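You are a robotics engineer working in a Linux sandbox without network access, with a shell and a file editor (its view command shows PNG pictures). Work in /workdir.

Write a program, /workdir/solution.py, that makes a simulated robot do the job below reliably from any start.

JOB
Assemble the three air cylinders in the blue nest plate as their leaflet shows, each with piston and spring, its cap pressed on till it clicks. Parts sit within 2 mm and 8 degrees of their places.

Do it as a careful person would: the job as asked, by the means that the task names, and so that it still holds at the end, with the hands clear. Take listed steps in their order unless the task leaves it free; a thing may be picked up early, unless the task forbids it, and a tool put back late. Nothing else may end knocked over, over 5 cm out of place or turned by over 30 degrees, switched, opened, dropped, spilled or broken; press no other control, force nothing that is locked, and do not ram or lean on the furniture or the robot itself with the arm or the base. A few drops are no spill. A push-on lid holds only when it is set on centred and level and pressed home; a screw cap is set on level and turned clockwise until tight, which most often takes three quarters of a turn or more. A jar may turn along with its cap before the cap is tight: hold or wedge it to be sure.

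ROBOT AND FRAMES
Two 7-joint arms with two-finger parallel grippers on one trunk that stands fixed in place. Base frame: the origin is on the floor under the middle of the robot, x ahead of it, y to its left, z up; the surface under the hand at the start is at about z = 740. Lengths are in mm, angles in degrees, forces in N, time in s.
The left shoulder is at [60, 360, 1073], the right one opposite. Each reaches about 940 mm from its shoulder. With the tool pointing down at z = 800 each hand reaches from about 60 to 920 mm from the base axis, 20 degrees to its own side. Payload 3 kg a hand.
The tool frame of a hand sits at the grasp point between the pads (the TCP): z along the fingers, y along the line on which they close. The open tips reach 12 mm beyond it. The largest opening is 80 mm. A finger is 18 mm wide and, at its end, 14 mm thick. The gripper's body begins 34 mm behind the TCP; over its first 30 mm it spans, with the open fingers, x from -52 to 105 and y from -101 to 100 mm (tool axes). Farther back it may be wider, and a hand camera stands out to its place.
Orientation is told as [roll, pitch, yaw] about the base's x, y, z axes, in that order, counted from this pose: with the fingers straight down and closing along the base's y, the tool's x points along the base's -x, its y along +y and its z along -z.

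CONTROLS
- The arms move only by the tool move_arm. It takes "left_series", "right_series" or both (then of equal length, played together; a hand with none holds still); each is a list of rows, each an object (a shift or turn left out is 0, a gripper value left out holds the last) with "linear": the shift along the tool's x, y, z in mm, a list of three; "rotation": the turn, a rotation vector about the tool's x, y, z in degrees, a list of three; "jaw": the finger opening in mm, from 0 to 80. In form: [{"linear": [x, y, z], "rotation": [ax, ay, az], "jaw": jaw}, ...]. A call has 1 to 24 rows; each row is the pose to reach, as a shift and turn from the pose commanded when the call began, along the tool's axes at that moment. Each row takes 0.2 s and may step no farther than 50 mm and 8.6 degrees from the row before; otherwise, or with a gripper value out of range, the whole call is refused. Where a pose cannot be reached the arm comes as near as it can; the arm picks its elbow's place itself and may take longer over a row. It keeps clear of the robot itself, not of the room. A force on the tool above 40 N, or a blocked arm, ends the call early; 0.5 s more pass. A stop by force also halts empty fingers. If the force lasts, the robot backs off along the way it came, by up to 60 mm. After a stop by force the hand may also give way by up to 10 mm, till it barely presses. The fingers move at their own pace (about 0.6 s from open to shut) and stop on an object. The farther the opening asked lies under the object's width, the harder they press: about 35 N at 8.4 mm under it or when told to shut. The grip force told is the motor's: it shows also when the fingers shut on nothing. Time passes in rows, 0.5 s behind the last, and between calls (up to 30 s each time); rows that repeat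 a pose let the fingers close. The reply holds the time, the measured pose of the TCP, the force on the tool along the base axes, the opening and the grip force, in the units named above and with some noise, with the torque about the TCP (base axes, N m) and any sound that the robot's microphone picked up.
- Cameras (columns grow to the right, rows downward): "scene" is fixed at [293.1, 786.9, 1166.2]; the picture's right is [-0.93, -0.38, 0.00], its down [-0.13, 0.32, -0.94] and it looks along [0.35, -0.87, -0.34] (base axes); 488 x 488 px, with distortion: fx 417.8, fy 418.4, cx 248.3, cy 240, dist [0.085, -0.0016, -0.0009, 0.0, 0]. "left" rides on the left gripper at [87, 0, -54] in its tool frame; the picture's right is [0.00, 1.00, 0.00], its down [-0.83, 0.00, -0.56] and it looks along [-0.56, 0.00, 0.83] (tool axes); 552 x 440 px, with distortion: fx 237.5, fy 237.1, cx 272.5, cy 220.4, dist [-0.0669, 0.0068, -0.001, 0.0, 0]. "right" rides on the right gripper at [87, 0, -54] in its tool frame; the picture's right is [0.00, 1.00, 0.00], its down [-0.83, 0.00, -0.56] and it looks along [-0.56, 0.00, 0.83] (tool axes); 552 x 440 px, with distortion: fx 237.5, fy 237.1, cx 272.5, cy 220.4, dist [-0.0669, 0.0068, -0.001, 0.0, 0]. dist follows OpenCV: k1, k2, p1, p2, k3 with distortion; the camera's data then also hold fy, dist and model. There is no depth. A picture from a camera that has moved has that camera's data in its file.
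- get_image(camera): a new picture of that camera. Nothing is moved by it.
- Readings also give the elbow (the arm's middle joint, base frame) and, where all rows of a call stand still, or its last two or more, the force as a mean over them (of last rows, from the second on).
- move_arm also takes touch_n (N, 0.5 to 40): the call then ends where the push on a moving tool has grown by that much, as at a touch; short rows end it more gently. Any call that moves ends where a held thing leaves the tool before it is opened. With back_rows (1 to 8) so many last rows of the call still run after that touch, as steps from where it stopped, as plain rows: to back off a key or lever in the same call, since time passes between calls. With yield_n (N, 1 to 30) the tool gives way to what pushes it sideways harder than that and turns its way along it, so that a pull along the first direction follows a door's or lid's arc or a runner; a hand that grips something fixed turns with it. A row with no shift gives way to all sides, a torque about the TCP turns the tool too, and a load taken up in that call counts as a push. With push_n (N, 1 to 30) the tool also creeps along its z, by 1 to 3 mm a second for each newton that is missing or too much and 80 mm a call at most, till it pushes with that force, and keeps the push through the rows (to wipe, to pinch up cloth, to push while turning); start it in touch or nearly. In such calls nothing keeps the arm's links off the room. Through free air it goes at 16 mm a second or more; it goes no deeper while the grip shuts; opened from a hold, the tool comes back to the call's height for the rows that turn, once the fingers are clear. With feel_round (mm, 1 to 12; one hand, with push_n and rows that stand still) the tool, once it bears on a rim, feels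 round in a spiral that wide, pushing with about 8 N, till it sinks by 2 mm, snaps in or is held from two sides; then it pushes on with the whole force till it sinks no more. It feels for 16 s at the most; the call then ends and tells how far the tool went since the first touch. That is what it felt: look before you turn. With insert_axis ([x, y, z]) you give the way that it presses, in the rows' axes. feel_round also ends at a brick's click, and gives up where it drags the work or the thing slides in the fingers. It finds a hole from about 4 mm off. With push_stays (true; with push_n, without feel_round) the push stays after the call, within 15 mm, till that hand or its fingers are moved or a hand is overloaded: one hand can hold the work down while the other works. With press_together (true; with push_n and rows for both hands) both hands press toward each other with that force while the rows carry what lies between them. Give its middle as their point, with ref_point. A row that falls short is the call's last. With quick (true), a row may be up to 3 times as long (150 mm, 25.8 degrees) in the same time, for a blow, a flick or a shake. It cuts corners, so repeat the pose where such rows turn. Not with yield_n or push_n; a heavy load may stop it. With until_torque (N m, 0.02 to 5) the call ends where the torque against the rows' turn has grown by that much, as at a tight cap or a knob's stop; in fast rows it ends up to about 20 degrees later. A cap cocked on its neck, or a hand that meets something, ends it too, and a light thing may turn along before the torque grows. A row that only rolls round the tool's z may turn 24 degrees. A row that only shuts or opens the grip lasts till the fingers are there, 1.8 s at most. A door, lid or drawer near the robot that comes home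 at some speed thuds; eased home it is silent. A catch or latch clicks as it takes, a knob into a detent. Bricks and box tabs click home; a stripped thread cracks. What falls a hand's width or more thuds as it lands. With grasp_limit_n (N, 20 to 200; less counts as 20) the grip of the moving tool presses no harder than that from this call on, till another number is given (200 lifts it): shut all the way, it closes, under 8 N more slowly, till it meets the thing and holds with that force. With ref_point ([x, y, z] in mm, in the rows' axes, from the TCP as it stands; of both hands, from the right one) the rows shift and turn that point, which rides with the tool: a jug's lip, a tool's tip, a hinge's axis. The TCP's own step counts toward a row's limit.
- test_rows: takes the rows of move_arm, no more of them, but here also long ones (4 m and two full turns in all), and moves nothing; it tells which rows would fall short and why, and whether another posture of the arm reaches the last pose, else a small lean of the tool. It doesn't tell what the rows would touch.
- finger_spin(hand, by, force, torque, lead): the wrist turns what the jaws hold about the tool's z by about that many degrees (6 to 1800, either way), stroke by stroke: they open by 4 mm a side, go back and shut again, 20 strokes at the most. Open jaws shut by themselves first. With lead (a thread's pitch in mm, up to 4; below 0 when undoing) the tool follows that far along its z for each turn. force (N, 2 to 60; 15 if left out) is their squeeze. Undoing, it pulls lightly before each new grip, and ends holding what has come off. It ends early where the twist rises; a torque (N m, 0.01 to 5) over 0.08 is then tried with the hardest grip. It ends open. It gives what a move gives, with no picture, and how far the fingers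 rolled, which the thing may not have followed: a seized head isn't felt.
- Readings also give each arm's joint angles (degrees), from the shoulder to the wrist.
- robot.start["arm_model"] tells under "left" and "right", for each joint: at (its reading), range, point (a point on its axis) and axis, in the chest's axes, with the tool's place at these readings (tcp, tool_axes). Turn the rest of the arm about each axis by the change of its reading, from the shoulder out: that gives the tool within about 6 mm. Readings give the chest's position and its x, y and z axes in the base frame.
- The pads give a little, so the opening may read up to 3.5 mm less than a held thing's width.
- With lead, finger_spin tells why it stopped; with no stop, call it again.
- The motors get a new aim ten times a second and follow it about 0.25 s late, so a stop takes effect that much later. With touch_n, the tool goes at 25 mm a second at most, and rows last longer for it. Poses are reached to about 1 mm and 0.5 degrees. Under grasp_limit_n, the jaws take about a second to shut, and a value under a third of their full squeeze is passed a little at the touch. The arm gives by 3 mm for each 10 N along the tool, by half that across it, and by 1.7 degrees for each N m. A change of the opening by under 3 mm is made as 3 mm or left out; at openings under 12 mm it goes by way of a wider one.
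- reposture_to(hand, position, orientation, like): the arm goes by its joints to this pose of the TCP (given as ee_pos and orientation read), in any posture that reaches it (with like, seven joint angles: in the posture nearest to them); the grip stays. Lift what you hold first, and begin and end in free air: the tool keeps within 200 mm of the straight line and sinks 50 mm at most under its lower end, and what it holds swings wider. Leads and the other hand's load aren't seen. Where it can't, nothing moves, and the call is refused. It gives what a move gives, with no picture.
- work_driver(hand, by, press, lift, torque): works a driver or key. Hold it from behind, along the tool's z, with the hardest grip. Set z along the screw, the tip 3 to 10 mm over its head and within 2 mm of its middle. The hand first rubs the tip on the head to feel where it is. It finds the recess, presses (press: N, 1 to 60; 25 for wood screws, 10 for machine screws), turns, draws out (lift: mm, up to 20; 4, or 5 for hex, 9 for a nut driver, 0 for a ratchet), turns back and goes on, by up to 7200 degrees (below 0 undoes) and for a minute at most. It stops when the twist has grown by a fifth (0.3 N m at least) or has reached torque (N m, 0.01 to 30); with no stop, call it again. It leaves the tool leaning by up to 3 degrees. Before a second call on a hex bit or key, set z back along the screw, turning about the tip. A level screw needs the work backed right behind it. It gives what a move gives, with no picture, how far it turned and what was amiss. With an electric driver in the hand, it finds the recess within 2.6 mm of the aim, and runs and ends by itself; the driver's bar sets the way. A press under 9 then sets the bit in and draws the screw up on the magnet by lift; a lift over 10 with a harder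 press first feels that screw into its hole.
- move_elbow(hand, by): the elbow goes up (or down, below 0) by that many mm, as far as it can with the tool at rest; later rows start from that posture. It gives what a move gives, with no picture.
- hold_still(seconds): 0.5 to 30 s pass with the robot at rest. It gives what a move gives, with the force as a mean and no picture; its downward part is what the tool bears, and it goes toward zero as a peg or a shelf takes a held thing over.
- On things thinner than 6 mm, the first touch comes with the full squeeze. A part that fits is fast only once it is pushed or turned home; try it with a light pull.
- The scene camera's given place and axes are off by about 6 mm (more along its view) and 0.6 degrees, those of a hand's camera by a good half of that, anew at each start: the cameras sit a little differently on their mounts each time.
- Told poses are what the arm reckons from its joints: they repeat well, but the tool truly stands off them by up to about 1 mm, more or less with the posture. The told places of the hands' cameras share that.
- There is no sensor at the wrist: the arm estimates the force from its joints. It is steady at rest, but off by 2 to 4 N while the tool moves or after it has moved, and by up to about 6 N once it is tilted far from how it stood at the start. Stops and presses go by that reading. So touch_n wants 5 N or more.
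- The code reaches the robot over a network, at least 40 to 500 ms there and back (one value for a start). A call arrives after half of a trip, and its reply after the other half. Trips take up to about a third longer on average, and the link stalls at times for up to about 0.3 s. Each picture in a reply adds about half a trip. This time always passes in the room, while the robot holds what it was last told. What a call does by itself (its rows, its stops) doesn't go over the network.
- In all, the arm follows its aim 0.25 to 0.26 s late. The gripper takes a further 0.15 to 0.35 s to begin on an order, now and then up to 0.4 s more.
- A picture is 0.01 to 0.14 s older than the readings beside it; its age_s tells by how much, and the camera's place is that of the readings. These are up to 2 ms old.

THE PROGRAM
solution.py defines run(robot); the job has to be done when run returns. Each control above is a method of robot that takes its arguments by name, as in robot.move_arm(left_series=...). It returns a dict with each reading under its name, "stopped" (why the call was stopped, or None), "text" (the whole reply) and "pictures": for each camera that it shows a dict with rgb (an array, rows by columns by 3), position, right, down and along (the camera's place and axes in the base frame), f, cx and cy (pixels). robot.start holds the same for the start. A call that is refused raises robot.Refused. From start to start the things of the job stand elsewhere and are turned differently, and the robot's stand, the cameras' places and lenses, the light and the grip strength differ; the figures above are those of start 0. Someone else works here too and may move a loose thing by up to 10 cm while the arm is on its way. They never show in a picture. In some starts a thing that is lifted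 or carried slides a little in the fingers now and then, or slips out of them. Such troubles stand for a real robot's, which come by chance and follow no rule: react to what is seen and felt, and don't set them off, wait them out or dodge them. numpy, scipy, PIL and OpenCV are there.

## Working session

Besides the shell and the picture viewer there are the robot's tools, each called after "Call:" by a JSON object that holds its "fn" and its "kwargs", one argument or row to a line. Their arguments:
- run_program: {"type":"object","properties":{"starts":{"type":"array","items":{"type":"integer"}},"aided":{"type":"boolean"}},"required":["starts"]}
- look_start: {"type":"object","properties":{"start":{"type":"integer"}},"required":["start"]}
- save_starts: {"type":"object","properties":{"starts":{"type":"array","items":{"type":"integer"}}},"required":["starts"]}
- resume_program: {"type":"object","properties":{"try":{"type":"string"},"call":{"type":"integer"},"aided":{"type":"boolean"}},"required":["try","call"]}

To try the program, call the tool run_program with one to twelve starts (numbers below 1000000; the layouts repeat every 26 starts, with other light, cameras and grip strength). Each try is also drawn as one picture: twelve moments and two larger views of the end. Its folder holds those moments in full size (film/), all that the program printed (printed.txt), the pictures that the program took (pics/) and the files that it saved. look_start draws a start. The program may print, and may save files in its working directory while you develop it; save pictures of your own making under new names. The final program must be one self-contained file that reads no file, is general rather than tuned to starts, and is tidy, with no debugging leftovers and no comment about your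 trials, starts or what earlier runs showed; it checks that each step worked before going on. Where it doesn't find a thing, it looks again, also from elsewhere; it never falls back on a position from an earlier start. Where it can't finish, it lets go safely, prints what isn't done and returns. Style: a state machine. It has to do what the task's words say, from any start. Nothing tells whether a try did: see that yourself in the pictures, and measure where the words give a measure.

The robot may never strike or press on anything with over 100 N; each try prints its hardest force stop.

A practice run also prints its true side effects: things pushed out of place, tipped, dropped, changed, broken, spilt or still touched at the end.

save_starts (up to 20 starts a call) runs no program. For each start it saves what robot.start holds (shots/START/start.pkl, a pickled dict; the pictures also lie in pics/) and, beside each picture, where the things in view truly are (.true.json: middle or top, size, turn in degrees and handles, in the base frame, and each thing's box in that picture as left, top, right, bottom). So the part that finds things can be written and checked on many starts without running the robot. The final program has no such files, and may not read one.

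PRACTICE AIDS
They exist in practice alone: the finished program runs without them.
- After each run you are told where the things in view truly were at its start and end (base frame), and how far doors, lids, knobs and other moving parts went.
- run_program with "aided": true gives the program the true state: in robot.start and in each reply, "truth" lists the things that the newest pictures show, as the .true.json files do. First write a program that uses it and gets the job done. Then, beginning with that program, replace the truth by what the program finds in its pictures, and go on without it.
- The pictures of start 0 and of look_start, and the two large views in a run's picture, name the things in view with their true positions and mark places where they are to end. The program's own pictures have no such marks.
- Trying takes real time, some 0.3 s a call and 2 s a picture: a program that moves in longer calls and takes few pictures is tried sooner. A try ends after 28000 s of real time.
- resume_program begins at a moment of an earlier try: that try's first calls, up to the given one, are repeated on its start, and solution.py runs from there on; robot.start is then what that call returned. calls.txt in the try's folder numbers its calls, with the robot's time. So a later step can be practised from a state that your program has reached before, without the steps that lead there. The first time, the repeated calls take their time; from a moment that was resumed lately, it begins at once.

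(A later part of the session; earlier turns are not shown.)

```bash
cd /workdir; cat > tools.py <<'E'
import json,glob,pickle,numpy as np,os
def truth(s):
    out={}
    for c in ['scene','left','right']:
        for t in json.load(open(f'/workdir/shots/{s}/pics/000_{c}.true.json'))['things']:
            out[(t['name'],tuple(t['centre']))]=t
    return list(out.values())
STARTS=sorted(int(x) for x in os.listdir('/workdir/shots') if os.path.exists(f'/workdir/shots/{x}/start.pkl'))
E
python3 - <<'E'
from tools import *
import collections
al=collections.defaultdict(list)
for s in STARTS:
    T=truth(s)
    d=pickle.load(open(f'shots/{s}/start.pkl','rb'))
    p=[t for t in T if 'nest' in t['name']][0]
    parts=[t for t in T if any(k in t['name'] for k in ['housing','piston','spring','end cap'])]
    P=np.array([t['centre'][:2] for t in parts])
    D=np.linalg.norm(P[:,None]-P[None],axis=2)+1e3*np.eye(len(P))
    oth=[(t['name'][:8],t['centre']) for t in T if t not in parts and t is not p]
    print(s,len(parts),'plate',p['centre'],p['yaw'],'x',P[:,0].min(),P[:,0].max(),'y',P[:,1].min(),P[:,1].max(),'mind %.0f'%D.min(), d['left_ee_pos'],d['right_ee_pos'],d['chest position'],d['pictures']['left']['f'],d['pictures']['left']['rgb'].shape, d['left_orientation'],[o for o in oth if 'gauge' in o[0] or 'pressure' in o[0]])
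    for t in T: al[t['name']].append((tuple(t['size']),t['tilt'],tuple(t['foot_top_z'])))
for k,v in al.items(): print(k,collections.Counter(v))
E
```

```text
0 12 plate [646.0, -231.0, 749.0] -80.0 x 507.0 745.0 y -139.0 293.0 mind 64 [600.9, 237.0, 1036.8] [527.9, -295.2, 981.4] [-0.0, -0.0, 1072.8] 237.5 (440, 552, 3) [0.0, 0.0, 0.0] [('pressure', [763.0, 355.0, 764.0])]
1 12 plate [427.0, -93.0, 749.0] -88.0 x 400.0 736.0 y -318.0 245.0 mind 70 [482.6, 47.4, 1004.7] [461.9, -442.1, 1010.6] [0.0, -0.1, 1072.9] 237.5 (440, 552, 3) [0.0, 0.0, 0.0] []
2 12 plate [659.0, 377.0, 749.0] -10.0 x 380.0 712.0 y -144.0 300.0 mind 71 [559.6, 356.2, 999.5] [676.2, -115.4, 1065.0] [-0.0, -0.1, 1073.0] 237.5 (440, 552, 3) [0.0, 0.0, 0.0] [('pressure', [713.0, 505.0, 764.0])]
4 12 plate [562.0, -72.0, 749.0] 90.0 x 426.0 791.0 y -94.0 420.0 mind 45 [483.8, 219.5, 1042.4] [612.2, -288.3, 1028.6] [0.1, -0.1, 1073.0] 237.5 (440, 552, 3) [0.0, 0.0, 0.1] []
5 12 plate [578.0, 190.0, 749.0] -90.0 x 383.0 705.0 y -25.0 430.0 mind 40 [463.1, 316.8, 1087.6] [406.1, -61.6, 1064.6] [-0.2, -0.0, 1073.0] 237.5 (440, 552, 3) [0.0, 0.0, 0.0] []
6 12 plate [595.0, 211.0, 749.0] -73.0 x 503.0 823.0 y -167.0 272.0 mind 56 [502.4, 273.8, 1065.2] [615.8, -280.2, 1002.4] [0.0, -0.0, 1072.8] 237.5 (440, 552, 3) [0.0, 0.0, 0.0] []
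7 12 plate [567.0, 121.0, 749.0] -113.0 x 494.0 776.0 y -198.0 357.0 mind 55 [563.9, 177.2, 996.6] [533.2, -196.4, 1038.9] [-0.0, 0.1, 1073.0] 237.5 (440, 552, 3) [0.0, 0.0, 0.0] [('pressure', [763.0, 455.0, 764.0])]
8 12 plate [498.0, 93.0, 749.0] 105.0 x 404.0 768.0 y -76.0 339.0 mind 63 [428.9, 339.3, 1062.2] [643.6, -175.6, 989.3] [0.1, -0.1, 1073.0] 237.5 (440, 552, 3) [-0.2, -0.1, 0.2] []
9 12 plate [568.0, 78.0, 749.0] 175.0 x 584.0 837.0 y -121.0 359.0 mind 41 [575.5, 356.9, 1000.9] [570.4, -152.1, 1057.6] [-0.0, -0.0, 1073.0] 237.5 (440, 552, 3) [0.0, -0.1, 0.0] []
10 12 plate [564.0, 110.0, 749.0] -79.0 x 401.0 750.0 y -145.0 396.0 mind 70 [615.0, 325.7, 980.1] [491.6, -182.9, 984.0] [-0.0, 0.0, 1073.1] 237.5 (440, 552, 3) [0.0, 0.0, 0.0] [('pressure', [713.0, 455.0, 764.0])]
11 12 plate [579.0, 98.0, 749.0] 96.0 x 441.0 772.0 y -151.0 365.0 mind 44 [571.5, 255.3, 1038.6] [635.0, -206.5, 1055.1] [0.1, 0.1, 1073.0] 237.5 (440, 552, 3) [0.0, 0.0, -0.1] [('pressure', [713.0, 455.0, 764.0])]
12 12 plate [547.0, 74.0, 749.0] 89.0 x 433.0 663.0 y -150.0 423.0 mind 63 [497.8, 272.2, 1017.9] [523.4, -147.7, 1026.7] [0.0, 0.2, 1073.1] 237.5 (440, 552, 3) [0.0, 0.0, 0.0] []
14 12 plate [543.0, -15.0, 749.0] -83.0 x 532.0 846.0 y -379.0 187.0 mind 40 [614.1, 119.0, 995.7] [437.4, -297.6, 992.6] [0.1, -0.1, 1073.0] 237.5 (440, 552, 3) [0.0, 0.0, 0.0] []
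15 12 plate [692.0, 178.0, 749.0] -92.0 x 513.0 839.0 y -145.0 377.0 mind 76 [529.0, 277.6, 1009.1] [510.5, -81.9, 1024.1] [-0.0, -0.0, 1073.0] 237.5 (440, 552, 3) [0.0, 0.0, 0.0] []
16 12 plate [437.0, 161.0, 749.0] -139.0 x 422.0 741.0 y -55.0 480.0 mind 55 [415.7, 404.7, 1007.5] [480.6, -65.3, 1029.8] [-0.1, -0.2, 1073.1] 237.5 (440, 552, 3) [0.0, 0.0, 0.1] []
17 12 plate [422.0, 174.0, 749.0] -107.0 x 362.0 750.0 y -184.0 400.0 mind 67 [498.0, 218.4, 1070.6] [532.1, -147.8, 1003.2] [0.0, -0.0, 1073.0] 237.5 (440, 552, 3) [0.0, 0.0, 0.1] []
18 12 plate [415.0, -31.0, 749.0] 28.0 x 434.0 728.0 y -271.0 270.0 mind 62 [522.9, 129.2, 998.1] [516.9, -326.1, 1037.0] [0.0, 0.0, 1072.8] 237.5 (440, 552, 3) [0.0, 0.0, 0.1] [('pressure', [713.0, 405.0, 764.0])]
19 12 plate [637.0, -48.0, 749.0] -118.0 x 374.0 782.0 y -212.0 297.0 mind 58 [503.0, 137.2, 1029.1] [490.9, -229.8, 1053.9] [-0.1, 0.1, 1073.1] 237.5 (440, 552, 3) [0.0, 0.0, 0.0] [('pressure', [713.0, 405.0, 764.0])]
20 12 plate [557.0, 254.0, 749.0] 78.0 x 450.0 688.0 y -39.0 491.0 mind 35 [544.5, 437.1, 1009.4] [570.5, -121.7, 997.0] [-0.0, 0.0, 1073.1] 237.5 (440, 552, 3) [0.0, 0.0, 0.1] [('pressure', [713.0, 555.0, 764.0])]
21 12 plate [591.0, 9.0, 749.0] -83.0 x 461.0 806.0 y -311.0 329.0 mind 52 [470.0, 245.1, 992.3] [520.5, -142.9, 982.0] [0.1, 0.0, 1073.1] 237.5 (440, 552, 3) [0.0, 0.0, 0.1] []
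22 12 plate [589.0, 26.0, 749.0] 88.0 x 412.0 696.0 y -272.0 261.0 mind 74 [674.6, 182.3, 1055.1] [565.5, -296.5, 1017.8] [0.1, 0.1, 1072.9] 237.5 (440, 552, 3) [0.0, 0.1, 0.1] [('pressure', [713.0, 355.0, 764.0])]
23 12 plate [668.0, 148.0, 749.0] -90.0 x 525.0 856.0 y -66.0 475.0 mind 48 [590.0, 338.6, 1087.0] [525.6, -62.8, 998.1] [0.1, -0.1, 1072.9] 237.5 (440, 552, 3) [0.0, 0.0, 0.0] []
24 12 plate [471.0, -88.0, 749.0] -100.0 x 522.0 801.0 y -236.0 267.0 mind 57 [647.0, 241.2, 1038.3] [522.8, -216.9, 1012.9] [0.0, -0.0, 1073.1] 237.5 (440, 552, 3) [0.0, -0.1, 0.1] [('pressure', [763.0, 405.0, 764.0])]
25 12 plate [425.0, 172.0, 749.0] -121.0 x 507.0 747.0 y -198.0 347.0 mind 45 [550.8, 288.8, 1066.6] [560.4, -99.2, 1063.7] [0.0, 0.0, 1072.9] 237.5 (440, 552, 3) [-0.1, 0.1, 0.2] [('pressure', [713.0, 405.0, 764.0])]
29 12 plate [567.0, 78.0, 749.0] 176.0 x 535.0 848.0 y -107.0 325.0 mind 55 [574.8, 365.2, 1072.0] [521.4, -201.1, 1025.0] [-0.2, -0.1, 1072.9] 237.5 (440, 552, 3) [0.0, 0.1, 0.0] []
blue nest plate Counter({((192.0, 76.0, 18.0), 0, (740.0, 758.0)): 25})
red cylinder housing Counter({((40.0, 40.0, 25.0), 0, (740.0, 765.0)): 25})
white piston Counter({((20.0, 20.0, 38.0), 0, (740.0, 778.0)): 50})
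return spring Counter({((13.0, 13.0, 12.0), 0, (740.0, 751.0)): 75})
silver cylinder housing Counter({((40.0, 40.0, 25.0), 0, (740.0, 765.0)): 25})
black cylinder housing Counter({((40.0, 40.0, 25.0), 0, (740.0, 765.0)): 25})
small brass piston Counter({((16.0, 16.0, 38.0), 0, (740.0, 778.0)): 25})
blue end cap Counter({((40.0, 40.0, 12.0), 0, (740.0, 752.0)): 75})
solenoid coil Counter({((22.0, 33.0, 28.0), 0, (740.0, 768.0)): 29})
yellow coil cap Counter({((18.0, 18.0, 14.0), 0, (740.0, 753.0)): 17})
pressure gauge Counter({((40.0, 40.0, 37.0), 0, (746.0, 783.0)): 11})
air cylinder leaflet Counter({((420.0, 193.0, 265.0), 0, (740.0, 1005.0)): 2})
brass thumb nut Counter({((25.0, 24.0, 15.0), 0, (740.0, 755.0)): 9})
```

Call:
{"fn": "look_start", "kwargs": {
  "start": 5
}}

```text
time: 0.0
left_ee_pos: [463.1, 316.8, 1087.6]
left_orientation: [0.0, 0.0, 0.0]
left_ft_force: [0.0, 0.0, 0.0]
left_wrist_torque: [0.0, 0.0, 0.0]
left_grip_width: 80.0
left_grip_force: 0.1
left_joint angles: [3.0, -25.7, 2.9, 142.4, 1.4, 63.3, 5.0]
left_elbow: [-3.0, 359.0, 1393.1]
right_ee_pos: [406.1, -61.6, 1064.6]
right_orientation: [0.0, 0.0, 0.0]
right_ft_force: [0.0, 0.0, 0.0]
right_wrist_torque: [0.0, 0.0, 0.0]
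right_grip_width: 80.0
right_grip_force: 0.0
right_joint angles: [31.0, -15.3, 9.3, 136.2, 2.9, 58.9, 38.5]
right_elbow: [48.9, -351.0, 1398.9]
chest position: [-0.2, -0.0, 1073.0]
chest axes: [[1.0, 0.0, 0.0], [0.0, 1.0, 0.0], [0.0, 0.0, 1.0]]
pictures: runs/003_start5/pics/000_scene.png, runs/003_start5/pics/000_right.png, runs/003_start5/pics/000_left.png
```

```bash
cd /workdir; ls -R runs | head; python3 - <<'E'
from tools import *
for s in STARTS:
    for t in truth(s):
        if 'leaflet' in t['name']: print(s,t)
for s in STARTS:
    d=pickle.load(open(f'shots/{s}/start.pkl','rb'))
    p=d['pictures']
    print(s,p['scene']['position'],p['scene']['f'],p['scene']['dist'],'|',p['left']['f'],p['left']['fy'],p['left']['cx'],p['left']['cy'],p['left']['dist'],p['left']['position']-np.array(d['left_ee_pos']),p['right']['position']-np.array(d['right_ee_pos']))
E
```

```text
runs:
003_start5

runs/003_start5:
pics

runs/003_start5/pics:
000_left.json
000_left.png
000_right.json
1 {'name': 'air cylinder leaflet', 'centre': [895.0, -8.0, 873.0], 'size': [420.0, 193.0, 265.0], 'yaw': -87.0, 'tilt': 0, 'foot_top_z': [740.0, 1005.0], 'box': [353, 287, 567, 392]}
14 {'name': 'air cylinder leaflet', 'centre': [953.0, 70.0, 873.0], 'size': [420.0, 193.0, 265.0], 'yaw': -88.0, 'tilt': 0, 'foot_top_z': [740.0, 1005.0], 'box': [329, 316, 535, 397]}
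0 [ 293.1  786.9 1166.2] 417.8 [ 0.085  -0.0016 -0.0009  0.      0.    ] | 237.5 237.1 272.5 220.4 [-0.0669  0.0068 -0.001   0.      0.    ] [-86.3  -0.2  52.1] [-86.6  -0.7  53.4]
1 [  18.1  941.6 1387.8] 652.0 [ 0.085  -0.0016 -0.0009  0.      0.    ] | 237.5 237.1 272.5 220.4 [-0.0669  0.0068 -0.001   0.      0.    ] [-87.2  -0.4  52.2] [-86.2   0.5  52. ]
2 [ 107.3 -624.5 1068.4] 614.4 [ 0.085  -0.0016 -0.0009  0.      0.    ] | 237.5 237.1 272.5 220.4 [-0.0669  0.0068 -0.001   0.      0.    ] [-87.2  -0.1  52.4] [-86.7   0.5  53.7]
4 [ 137.3  823.  1075.8] 437.3 [ 0.085  -0.0016 -0.0009  0.      0.    ] | 237.5 237.1 272.5 220.4 [-0.0669  0.0068 -0.001   0.      0.    ] [-86.9  -0.5  52.3] [-87.1   0.1  53.3]
5 [  46.4  867.1 1160.7] 571.1 [ 0.085  -0.0016 -0.0009  0.      0.    ] | 237.5 237.1 272.5 220.4 [-0.0669  0.0068 -0.001   0.      0.    ] [-86.5   0.5  51.9] [-86.    0.3  53.4]
6 [  58.4 -603.8 1162.8] 519.9 [ 0.085  -0.0016 -0.0009  0.      0.    ] | 237.5 237.1 272.5 220.4 [-0.0669  0.0068 -0.001   0.      0.    ] [-87.   -0.5  52.5] [-86.6   0.1  53.1]
7 [ 235.4  772.3 1151.7] 494.3 [ 0.085  -0.0016 -0.0009  0.      0.    ] | 237.5 237.1 272.5 220.4 [-0.0669  0.0068 -0.001   0.      0.    ] [-86.6   0.5  52.2] [-86.3   0.1  53.3]
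8 [  94.8 -572.7 1172.2] 517.9 [ 0.085  -0.0016 -0.0009  0.      0.    ] | 237.5 237.1 272.5 220.4 [-0.0669  0.0068 -0.001   0.      0.    ] [-86.5  -0.8  52.2] [-86.8  -0.4  53.4]
9 [ 136.4 -519.8 1107.4] 479.8 [ 0.085  -0.0016 -0.0009  0.      0.    ] | 237.5 237.1 272.5 220.4 [-0.0669  0.0068 -0.001   0.      0.    ] [-86.5  -0.2  52.5] [-87.   -0.3  53.6]
10 [ 150.5 -647.6 1114. ] 459.8 [ 0.085  -0.0016 -0.0009  0.      0.    ] | 237.5 237.1 272.5 220.4 [-0.0669  0.0068 -0.001   0.      0.    ] [-86.6  -0.6  52.5] [-86.8  -0.1  53.3]
11 [ 169.9 -555.  1206. ] 512.9 [ 0.085  -0.0016 -0.0009  0.      0.    ] | 237.5 237.1 272.5 220.4 [-0.0669  0.0068 -0.001   0.      0.    ] [-86.3  -0.1  52.1] [-86.8  -0.6  53.2]
12 [ 368.   876.7 1239.5] 479.9 [ 0.085  -0.0016 -0.0009  0.      0.    ] | 237.5 237.1 272.5 220.4 [-0.0669  0.0068 -0.001   0.      0.    ] [-86.7   0.3  52.7] [-86.2  -0.1  53.4]
14 [ 143.9 -836.5 1096. ] 491.7 [ 0.085  -0.0016 -0.0009  0.      0.    ] | 237.5 237.1 272.5 220.4 [-0.0669  0.0068 -0.001   0.      0.    ] [-86.5  -0.4  52.2] [-87.5  -0.2  52.8]
15 [ 344.9  869.  1109.7] 449.8 [ 0.085  -0.0016 -0.0009  0.      0.    ] | 237.5 237.1 272.5 220.4 [-0.0669  0.0068 -0.001   0.      0.    ] [-86.1   0.4  51.9] [-86.4  -0.2  53. ]
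16 [ 224.1 -933.8 1149. ] 623.5 [ 0.085  -0.0016 -0.0009  0.      0.    ] | 237.5 237.1 272.5 220.4 [-0.0669  0.0068 -0.001   0.      0.    ] [-86.2  -0.6  52.1] [-86.1  -0.6  52.2]
17 [ 149.8 -670.3 1056.8] 631.8 [ 0.085  -0.0016 -0.0009  0.      0.    ] | 237.5 237.1 272.5 220.4 [-0.0669  0.0068 -0.001   0.      0.    ] [-86.4  -0.7  52.3] [-87.   -0.4  53.1]
18 [ 288.3 -799.3 1160.8] 449.1 [ 0.085  -0.0016 -0.0009  0.      0.    ] | 237.5 237.1 272.5 220.4 [-0.0669  0.0068 -0.001   0.      0.    ] [-86.9   0.1  52.4] [-86.7   0.3  53.1]
19 [ 124.3 -698.5 1168.6] 564.6 [ 0.085  -0.0016 -0.0009  0.      0.    ] | 237.5 237.1 272.5 220.4 [-0.0669  0.0068 -0.001   0.      0.    ] [-86.2  -0.3  51.9] [-87.   -0.5  53. ]
20 [ 296.7  953.9 1068.8] 527.8 [ 0.085  -0.0016 -0.0009  0.      0.    ] | 237.5 237.1 272.5 220.4 [-0.0669  0.0068 -0.001   0.      0.    ] [-86.7   0.4  52.1] [-86.4   0.4  53.3]
21 [ 382.7 -789.9 1112.2] 499.4 [ 0.085  -0.0016 -0.0009  0.      0.    ] | 237.5 237.1 272.5 220.4 [-0.0669  0.0068 -0.001   0.      0.    ] [-86.7   0.4  52.4] [-86.3   0.3  53.2]
22 [  69.4 -583.1 1221.3] 565.2 [ 0.085  -0.0016 -0.0009  0.      0.    ] | 237.5 237.1 272.5 220.4 [-0.0669  0.0068 -0.001   0.      0.    ] [-86.1   0.4  51.8] [-85.8  -0.6  53.1]
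23 [ 473.6 -622.8 1067.3] 386.5 [ 0.085  -0.0016 -0.0009  0.      0.    ] | 237.5 237.1 272.5 220.4 [-0.0669  0.0068 -0.001   0.      0.    ] [-85.7  -0.2  52. ] [-86.4  -0.7  53.2]
24 [ 405.1 -789.4 1086.8] 427.0 [ 0.085  -0.0016 -0.0009  0.      0.    ] | 237.5 237.1 272.5 220.4 [-0.0669  0.0068 -0.001   0.      0.    ] [-86.7  -0.5  52.5] [-86.8  -0.3  53.3]
25 [ 427.9 -693.8 1238.2] 427.2 [ 0.085  -0.0016 -0.0009  0.      0.    ] | 237.5 237.1 272.5 220.4 [-0.0669  0.0068 -0.001   0.      0.    ] [-86.2  -0.8  52. ] [-87.3  -0.3  53.4]
29 [ 177.5 -625.7 1078.4] 526.0 [ 0.085  -0.0016 -0.0009  0.      0.    ] | 237.5 237.1 272.5 220.4 [-0.0669  0.0068 -0.001   0.      0.    ] [-86.4  -0.7  52.1] [-87.   -0.4  53.3]
```

View /workdir/runs/003_start5/pics/000_left.png

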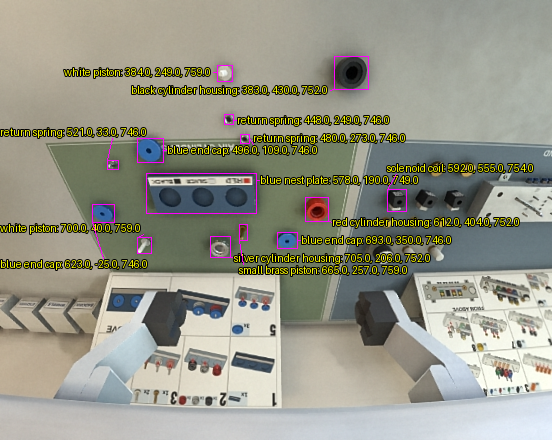

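```bash
cd /workdir; mkdir -p dev; cat > dev/base.py <<'E'
import numpy as np, time, pickle
from scipy.spatial.transform import Rotation as Rot
R0=np.diag([-1.,1.,-1.])
def ori(o): return Rot.from_euler('xyz',o,degrees=True).as_matrix()@R0
class B:
    def __init__(s,robot):
        s.r=robot; s.last=dict(robot.start); s.log=[]
    def pose(s,h): return np.array(s.last[h+'_ee_pos'],float), ori(s.last[h+'_orientation'])
    def take(s,rep,tag=''):
        s.last.update(rep)
        return rep
    def go(s,h,p,o=(0,0,0),jaw=None,step=40,hold=0,**kw):
        R=ori(o); p=np.array(p,float)
        while True:
            p0,Rc=s.pose(h)
            d=Rc.T@(p-p0); w=Rot.from_matrix(Rc.T@R).as_rotvec(degrees=True)
            n=int(max(1,np.ceil(np.linalg.norm(d)/step),np.ceil(np.linalg.norm(w)/8)))
            m=min(n,24-hold)
            rows=[dict(linear=(d*(i+1)/n).tolist(),rotation=(w*(i+1)/n).tolist()) for i in range(m)]
            rows+= [dict(rows[-1]) for _ in range(hold)]
            if jaw is not None:
                for r in rows: r['jaw']=jaw
            t=time.time()
            rep=s.take(s.r.move_arm(**{h+'_series':rows},**kw))
            print('go',h,p.round(1),o,'->',rep[h+'_ee_pos'],rep[h+'_orientation'],'F',rep[h+'_ft_force'],'w',rep[h+'_grip_width'],rep[h+'_grip_force'],'t',rep['time'],rep['stopped'],list(rep.get('pictures',{})),'%.1f'%(time.time()-t))
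            if m==n or rep['stopped']: return rep
    def snap(s,h,tag):
        t=time.time()
        rep=s.r.get_image(camera=h)
        s.last.update(rep)
        s.log.append(dict(tag=tag,hand=h,pic=rep['pictures'][h],pos=s.last.get(h+'_ee_pos'),ori=s.last.get(h+'_orientation'),width=s.last.get(h+'_grip_width'),truth=rep.get('truth')))
        print('snap',tag,'%.1f'%(time.time()-t))
        return rep
    def save(s): pickle.dump(s.log,open('log.pkl','wb'))
E
cat dev/base.py > solution.py; cat >> solution.py <<'E'
def run(robot):
    b=B(robot)
    T=robot.start['truth']; print(type(T), T if not isinstance(T,list) else T[:2])
    print([x for x in dir(robot) if not x.startswith('_')])
    rep=b.go('right',[450,-400,1000])
    print(rep['text']); print(rep.keys())
    h='left'
    # leaflet
    b.go(h,[690,170,960],(0,-25,0)); rep=b.snap(h,'leaflet'); print(rep['text'],rep.keys())
    b.go(h,[800,270,950],(0,-25,0)); b.snap(h,'leaflet')
    b.go(h,[800,130,950],(0,-25,0)); b.snap(h,'leaflet')
    b.go(h,[700,200,900])
    for name,p in [('red',(612,404)),('black',(383,430)),('white',(384,249)),('spring',(448,249)),('cap',(496,109)),('plate',(578,190)),('brass',(665,257)),('silver',(705,206))]:
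        b.go(h,[p[0],p[1],840]); b.snap(h,name+'840')
        b.go(h,[p[0],p[1],795]); b.snap(h,name+'795')
        b.go(h,[p[0]+60,p[1],800]); b.snap(h,name+'top')
        b.go(h,[p[0],p[1],840])
    b.save()
E
```

```text
(no output)
```

Call:
{"fn": "run_program", "kwargs": {
  "starts": [5],
  "aided": true
}}

```text
start 5: the program ran to its end; ended at 53 s after 64 calls; force stops 0; side effects: none; picture: runs/004_start5/film.png
truly, at the start (base frame, mm): blue nest plate middle [578.0, 190.0, 749.0], turned -90.0 degrees; red cylinder housing middle [612.0, 404.0, 752.0], turned -70.0 degrees; white piston middle [384.0, 249.0, 759.0], turned 123.0 degrees; return spring middle [521.0, 33.0, 746.0], turned 128.0 degrees; silver cylinder housing middle [705.0, 206.0, 752.0], turned -88.0 degrees; white piston middle [700.0, 40.0, 759.0], turned 10.0 degrees; return spring middle [480.0, 273.0, 746.0], turned -117.0 degrees; black cylinder housing middle [383.0, 430.0, 752.0], turned 151.0 degrees; small brass piston middle [665.0, 257.0, 759.0], turned -38.0 degrees; return spring middle [448.0, 249.0, 746.0], turned 99.0 degrees; blue end cap middle [496.0, 109.0, 746.0], turned -138.0 degrees; blue end cap middle [693.0, 350.0, 746.0], turned -88.0 degrees; blue end cap middle [623.0, -25.0, 746.0], turned -126.0 degrees; solenoid coil middle [592.0, 555.0, 754.0], turned -85.0 degrees
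truly, at the end (base frame, mm): blue nest plate middle [578.0, 190.0, 749.0], turned -90.0 degrees; red cylinder housing middle [612.0, 404.0, 752.0], turned -70.0 degrees; white piston middle [384.0, 249.0, 759.0], turned 123.0 degrees; return spring middle [521.0, 33.0, 746.0], turned 128.0 degrees; silver cylinder housing middle [705.0, 206.0, 752.0], turned -88.0 degrees; white piston middle [700.0, 40.0, 759.0], turned 10.0 degrees; return spring middle [480.0, 273.0, 746.0], turned -117.0 degrees; black cylinder housing middle [383.0, 430.0, 752.0], turned 151.0 degrees; small brass piston middle [665.0, 257.0, 759.0], turned -38.0 degrees; return spring middle [448.0, 249.0, 746.0], turned 99.0 degrees; blue end cap middle [496.0, 109.0, 746.0], turned -138.0 degrees; blue end cap middle [693.0, 350.0, 746.0], turned -88.0 degrees; blue end cap middle [623.0, -25.0, 746.0], turned -126.0 degrees; air cylinder leaflet middle [896.0, 126.0, 873.0], turned -90.0 degrees; solenoid coil middle [592.0, 555.0, 754.0], turned -85.0 degrees
[508. 249. 800.] (0, 0, 0) -> [508.1, 249.7, 799.3] [-0.2, 0.2, 0.2] F [0.4, -0.8, 0.7] w 80.0 0.1 t 31.0 None [] 0.6
snap springtop 0.9
go left [448. 249. 840.] (0, 0, 0) -> [448.0, 248.4, 840.0] [0.1, -0.4, -0.2] F [-0.5, 0.2, -0.8] w 80.0 0.1 t 32.2 None [] 0.6
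go left [496. 109. 840.] (0, 0, 0) -> [495.8, 108.9, 839.6] [0.3, 0.3, -0.1] F [1.1, 0.9, 1.2] w 80.0 0.0 t 33.5 None [] 1.0
snap cap840 17.0
go left [496. 109. 795.] (0, 0, 0) -> [496.0, 108.9, 795.2] [-0.3, 0.1, -0.2] F [0.3, 1.4, 0.9] w 80.0 0.2 t 34.6 None [] 0.6
snap cap795 1.9
go left [556. 109. 800.] (0, 0, 0) -> [555.7, 109.9, 799.8] [0.1, 0.1, 0.3] F [-1.5, -0.1, 1.2] w 80.0 0.0 t 35.6 None [] 0.6
snap captop 1.0
go left [496. 109. 840.] (0, 0, 0) -> [496.6, 108.1, 839.9] [-0.1, -0.4, -0.1] F [2.2, -0.8, -0.4] w 80.0 0.0 t 37.4 None [] 0.9
go left [578. 190. 840.] (0, 0, 0) -> [577.3, 189.9, 840.5] [0.1, 0.3, 0.3] F [1.5, 0.9, -0.1] w 80.0 0.1 t 39.3 None [] 1.0
snap plate840 1.0
go left [578. 190. 795.] (0, 0, 0) -> [578.7, 190.1, 794.3] [0.0, -0.2, -0.2] F [0.6, -0.1, 0.3] w 80.0 0.0 t 41.1 None [] 1.0
snap plate795 1.6
go left [638. 190. 800.] (0, 0, 0) -> [637.9, 190.2, 801.0] [0.0, 0.0, -0.3] F [0.8, 1.5, -1.6] w 80.0 0.1 t 42.1 None [] 0.7
snap platetop 1.0
go left [578. 190. 840.] (0, 0, 0) -> [577.2, 190.5, 839.5] [0.0, -0.3, 0.3] F [0.5, 1.3, 0.1] w 80.0 0.1 t 43.3 None [] 0.7
go left [665. 257. 840.] (0, 0, 0) -> [665.9, 256.6, 839.6] [-0.2, 0.5, 0.0] F [0.8, -1.2, -0.4] w 80.0 0.1 t 44.5 None [] 0.7
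snap brass840 1.0
go left [665. 257. 795.] (0, 0, 0) -> [664.3, 256.7, 794.9] [0.2, -0.1, 0.1] F [1.0, -0.1, 0.2] w 80.0 0.0 t 45.5 None [] 0.6
snap brass795 1.2
go left [725. 257. 800.] (0, 0, 0) -> [726.1, 257.7, 799.8] [0.2, 0.1, 0.1] F [-0.7, 0.4, 0.6] w 80.0 0.1 t 46.5 None [] 0.6
snap brasstop 1.7
go left [665. 257. 840.] (0, 0, 0) -> [664.1, 257.2, 839.3] [-0.2, -0.5, 0.1] F [1.5, 0.6, -0.6] w 80.0 0.1 t 47.5 None [] 0.6
go left [705. 206. 840.] (0, 0, 0) -> [705.3, 205.7, 840.6] [0.0, 0.5, -0.3] F [0.0, 2.7, 0.0] w 80.0 0.0 t 48.5 None [] 0.6
snap silver840 15.8
go left [705. 206. 795.] (0, 0, 0) -> [704.5, 205.4, 794.9] [0.2, 0.0, 0.2] F [0.3, -0.1, 2.7] w 80.0 0.0 t 49.5 None [] 0.7
snap silver795 1.1
go left [765. 206. 800.] (0, 0, 0) -> [765.6, 206.3, 799.9] [-0.2, -0.3, -0.4] F [0.0, -0.6, -0.3] w 80.0 0.1 t 50.7 None [] 0.7
snap silvertop 1.3
go left [705. 206. 840.] (0, 0, 0) -> [705.3, 205.1, 840.6] [-0.1, 0.1, -0.1] F [1.0, 2.2, -0.1] w 80.0 0.1 t 52.5 None [] 0.9
```

```bash
cd /workdir; ls runs/004_start5 runs/004_start5/pics | head -60; head -c 6000 runs/004_start5/printed.txt; head -20 runs/004_start5/calls.txt
```

```text
runs/004_start5:
calls.txt
film
film.png
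log.pkl
pics
printed.txt
solution.py

runs/004_start5/pics:
000_left.json
000_left.png
000_right.json
000_right.png
000_scene.json
000_scene.png
004_left.json
004_left.png
006_left.json
006_left.png
008_left.json
008_left.png
012_left.json
012_left.png
014_left.json
014_left.png
016_left.json
016_left.png
020_left.json
020_left.png
022_left.json
022_left.png
024_left.json
024_left.png
028_left.json
028_left.png
030_left.json
030_left.png
032_left.json
032_left.png
036_left.json
036_left.png
038_left.json
038_left.png
040_left.json
040_left.png
043_left.json
043_left.png
046_left.json
046_left.png
048_left.json
048_left.png
051_left.json
051_left.png
054_left.json
054_left.png
056_left.json
056_left.png
059_left.json
059_left.png
<class 'list'> [{'name': 'blue nest plate', 'centre': [578.0, 190.0, 749.0], 'size': [192.0, 76.0, 18.0], 'yaw': -90.0, 'tilt': 0, 'foot_top_z': [740.0, 758.0]}, {'name': 'red cylinder housing', 'centre': [612.0, 404.0, 752.0], 'size': [40.0, 40.0, 25.0], 'yaw': -70.0, 'tilt': 0, 'foot_top_z': [740.0, 765.0]}]
['Refused', 'start']
go right [ 450. -400. 1000.] (0, 0, 0) -> [449.3, -399.8, 1000.4] [0.2, 0.0, 0.1] F [0.1, 1.6, 0.4] w 80.0 0.1 t 2.4 None [] 1.8
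time: 2.4
left_ee_pos: [463.0, 316.9, 1087.6]
left_orientation: [0.0, 0.0, 0.0]
left_ft_force: [-0.2, 0.8, 0.4]
left_wrist_torque: [-0.01, 0.0, 0.0]
left_grip_width: 80.0
left_grip_force: 0.0
left_joint angles: [3.0, -25.7, 2.9, 142.4, 1.4, 63.3, 5.0]
left_elbow: [-3.0, 359.0, 1393.1]
right_ee_pos: [449.3, -399.8, 1000.4]
right_orientation: [0.2, 0.0, 0.1]
right_ft_force: [0.1, 1.6, 0.4]
right_wrist_torque: [-0.17, -0.03, 0.08]
right_grip_width: 80.0
right_grip_force: 0.1
right_joint angles: [11.0, -22.6, -17.2, 152.6, -8.3, 49.5, 0.4]
right_elbow: [16.9, -393.1, 1395.1]
right joints allow a turn about the tool's z of: [130.0, -250.0]
chest position: [-0.3, 0.1, 1073.0]
chest axes: [[1.0, -0.0001, 0.0001], [0.0001, 1.0, -0.0001], [-0.0001, 0.0001, 1.0]]
dict_keys(['stopped', 'text', 'time', 'left_ee_pos', 'left_orientation', 'left_ft_force', 'left_wrist_torque', 'left_grip_width', 'left_grip_force', 'left_joint angles', 'left_elbow', 'right_ee_pos', 'right_orientation', 'right_ft_force', 'right_wrist_torque', 'right_grip_width', 'right_grip_force', 'right_joint angles', 'right_elbow', "right joints allow a turn about the tool's z of", 'chest position', 'chest axes', 'truth', 'pictures'])
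go left [690. 170. 960.] (0, -25, 0) -> [690.2, 171.5, 960.6] [0.2, -24.8, -0.1] F [1.0, -1.2, 0.6] w 80.0 0.1 t 5.3 None [] 1.7
snap leaflet 16.1
taken dict_keys(['stopped', 'text', 'taken', 'truth', 'pictures'])
go left [800. 270. 950.] (0, -25, 0) -> [800.3, 269.2, 949.6] [-0.4, -24.9, 0.1] F [0.3, 1.5, 0.5] w 80.0 0.1 t 6.7 None [] 1.1
snap leaflet 1.0
go left [800. 130. 950.] (0, -25, 0) -> [799.7, 130.1, 949.2] [0.0, -25.3, 0.2] F [0.8, 1.3, 0.6] w 80.0 0.1 t 8.3 None [] 1.2
snap leaflet 0.9
go left [700. 200. 900.] (0, 0, 0) -> [700.0, 198.9, 900.2] [0.2, -0.1, 0.0] F [1.9, 1.4, -0.1] w 80.0 0.2 t 10.5 None [] 1.6
go left [612. 404. 840.] (0, 0, 0) -> [612.4, 403.7, 840.0] [0.0, -0.2, 0.0] F [1.4, -0.9, 0.2] w 80.0 0.0 t 12.2 None [] 2.1
snap red840 17.9
go left [612. 404. 795.] (0, 0, 0) -> [612.4, 404.9, 795.2] [-0.1, 0.3, 0.0] F [1.0, 1.2, 0.1] w 80.0 0.1 t 13.4 None [] 0.7
snap red795 1.0
go left [672. 404. 800.] (0, 0, 0) -> [671.1, 404.3, 800.2] [0.2, 0.0, 0.1] F [1.5, -0.5, -0.2] w 80.0 0.1 t 15.2 None [] 1.1
snap redtop 0.9
go left [612. 404. 840.] (0, 0, 0) -> [612.9, 403.7, 839.5] [-0.1, 0.0, -0.4] F [1.6, 0.3, -0.3] w 80.0 0.0 t 17.1 None [] 1.3
go left [383. 430. 840.] (0, 0, 0) -> [382.9, 428.8, 839.8] [-0.1, -0.2, 0.1] F [1.3, -0.9, 0.8] w 80.0 0.0 t 18.9 None [] 1.8
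snap black840 14.8
go left [383. 430. 795.] (0, 0, 0) -> [382.6, 430.0, 795.5] [-0.1, 0.1, 0.0] F [-0.4, 0.4, -1.1] w 80.0 0.1 t 19.9 None [] 0.6
snap black795 0.9
go left [443. 430. 800.] (0, 0, 0) -> [443.2, 430.1, 799.5] [-0.1, 0.2, 0.1] F [0.2, -0.1, -0.6] w 80.0 0.1 t 21.0 None [] 0.7
snap blacktop 0.9
go left [383. 430. 840.] (0, 0, 0) -> [383.2, 429.9, 839.9] [0.3, -0.1, 0.0] F [1.8, 1.0, 0.4] w 80.0 0.1 t 22.0 None [] 0.5
go left [384. 249. 840.] (0, 0, 0) -> [383.8, 249.2, 840.6] [0.1, 0.1, -0.2] F [1.8, 2.1, 0.0] w 80.0 0.1 t 23.7 None [] 0.8
snap white840 1.4
go left [384. 249. 795.] (0, 0, 0) -> [383.6, 249.4, 794.8] [-0.1, -0.1, 0.3] F [1.8, -0.5, 0.7] w 80.0 0.1 t 25.5 None [] 0.8
snap white795 1.1
go left [444. 249. 800.] (0, 0, 0) -> [443.6, 248.6, 799.7] [0.0, 0.1, -0.3] F [-1.0, -0.1, 0.3] w 80.0 0.0 t 26.6 None [] 0.8
snap whitetop 1.2
go left [384. 249. 840.] (0, 0, 0) -> [385.2, 249.8, 839.5] [-0.3, -0.1, 0.3] F [0.6, 1.2, -0.4] w 80.0 0.0 t 27.6 None [] 0.7
go left [448. 249. 840.] (0, 0, 0) -> [447.4, 248.9, 840.3] [0.4, 0.0, -0.3] F [0.8, 1.8, 2.2] w 80.0 0.0 t 28.8 None [] 0.7
snap spring840 1.5
go left [448. 249. 795.] (0, 0, 0) -> [447.7, 248.2, 795.7] [-0.1, 0.0, 0.2] F [1.0, -0.4, -0.2] w 80.0 0.2 t 30.0 None [] 0.7
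snap spring795 1.0
go left [508. 249. 800.] (0, 0, 0) -> [508.1, 249.7, 799.3] [-0.2, 0.2, 0.2] F [0.4, -0.8, 0.7] w 80.0 0.1 t 31.0 None [] 0.6
snap springtop 0.9
go left [448. 249. 840.] (0, 0, 0) -> [448.0, 248.4, 840.0] [0.1, -0.4, -0.2] F [-0.5, 0.2, -0.8] w 80.0 0.1 t 32.2 None [] 0.6
go left [496. 109. 840.] (0, 0, 0) -> [495.8, 108.9, 839.6] [0.3, 0.3, -0.1] F [1.1, 0.9, 1.2] w 80.0 0.0 t 33.5 None [] 1.0
snap cap840 17.0
go left [496. 109. 795.] (0, 0, 0) -> [496.0, 108.9, 795.2] [-0.3, 0.1, -0.2] F [0.3, 1.4, 0.9] w 80.0 0.2 t 34.6 None [] 0.6
snap cap795 1.9
go left [556. 109. 800.] (0, 0, 0) -> [555.7, 109.9, 799.8] [0.1, 0.1, 0.3] F [-1.5, -0.1, 1.2] w 80.0 0.0 t 35.6 None [] 0.6
snap captop 1.0
go left [496. 109. 840.] (0, 0, 0) -> [496.6, 108.1, 839.9] [-0.1, -0.4, -0.1] F [2.2, -0.8, -0.4] w 80.0 0.0 t 37.4 None [] 0.9
go left [578. 190. 840.] (0, 0, 0) -> [577.3, 189.9, 840.5] [0.1, 0.3, 0.3] F [1.5, 0.9, -0.1] w 80.0 0.1 t 39.3 None [] 1.0
snap plate840 1.0
go left [578. 190. 795.] (0, 0, 0) -> [578.7, 190.1, 794.3] [0.0, -0.2, -0.2] F [0.6, -0.1, 0.3] w 80.0 0.0 t 41.1 None [] 1.0
snap plate795 1.6
go left [638. 190. 800.] (0, 0, 0) -> [637.9, 190.2, 801.0] [0.0, 0.0, -0.3] F [0.8, 1.5, -1.6] w 80.0 0.1 t 42.1 None [] 0.7
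snap platetop 1.0
go left [578. 190. 840.] (0, 0, 0) -> [577.2, 190.5, 839.5] [0.0, -0.3, 0.3] F [0.5, 1.3, 0.1] w 80.0 0.1 t 43.3 None [] 0.7
go left [665. 257. 840.] (0, 0, 0) -> [665.9, 256.6, 839.6] [-0.2, 0.5, 0.0] F [0.8, -1.2, -0.4] w 80.0 0.1 t 44.5 None [] 0.7
snap brass840 1.0
go left [665. 257. 795.] (0, 0, 0) -> [664.3, 256.7, 794.9] [0.2, -0.1, 0.1] F [1.0, -0.1, 0.2] w 80.0 0.0 t 45.5 None [] 0.6
snap brass795 1.2
go left [725. 257. 800.] (0, 0, 0) -> [726.1, 257.7, 799.8] [0.21 2.4 s move_arm
2 5.3 s move_arm
3 5.3 s get_image
4 6.7 s move_arm
5 6.8 s get_image
6 8.3 s move_arm
7 8.3 s get_image
8 10.5 s move_arm
9 12.2 s move_arm
10 12.4 s get_image
11 13.4 s move_arm
12 13.4 s get_image
13 15.2 s move_arm
14 15.2 s get_image
15 17.1 s move_arm
16 18.9 s move_arm
17 18.9 s get_image
18 19.9 s move_arm
19 20.0 s get_image
20 21.0 s move_arm
```

```bash
cd /workdir; python3 - <<'E'
import pickle,cv2,numpy as np
L=pickle.load(open('runs/004_start5/log.pkl','rb'))
ims=[cv2.resize(l['pic']['rgb'][::-1,::-1],None,fx=2,fy=2,interpolation=cv2.INTER_CUBIC) for l in L[:3]]
cv2.imwrite('/tmp/a.png',np.vstack([np.hstack(ims[:2])])[...,::-1])
cv2.imwrite('/tmp/a2.png',ims[2][...,::-1])
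rows=[]
for k in range(8):
    r=[]
    for l in L[3+3*k:6+3*k]: r.append(l['pic']['rgb'])
    rows.append(np.hstack(r))
cv2.imwrite('/tmp/b.png',np.vstack(rows[:4])[...,::-1]);cv2.imwrite('/tmp/c.png',np.vstack(rows[4:])[...,::-1])
E
```

```text
(no output)
```

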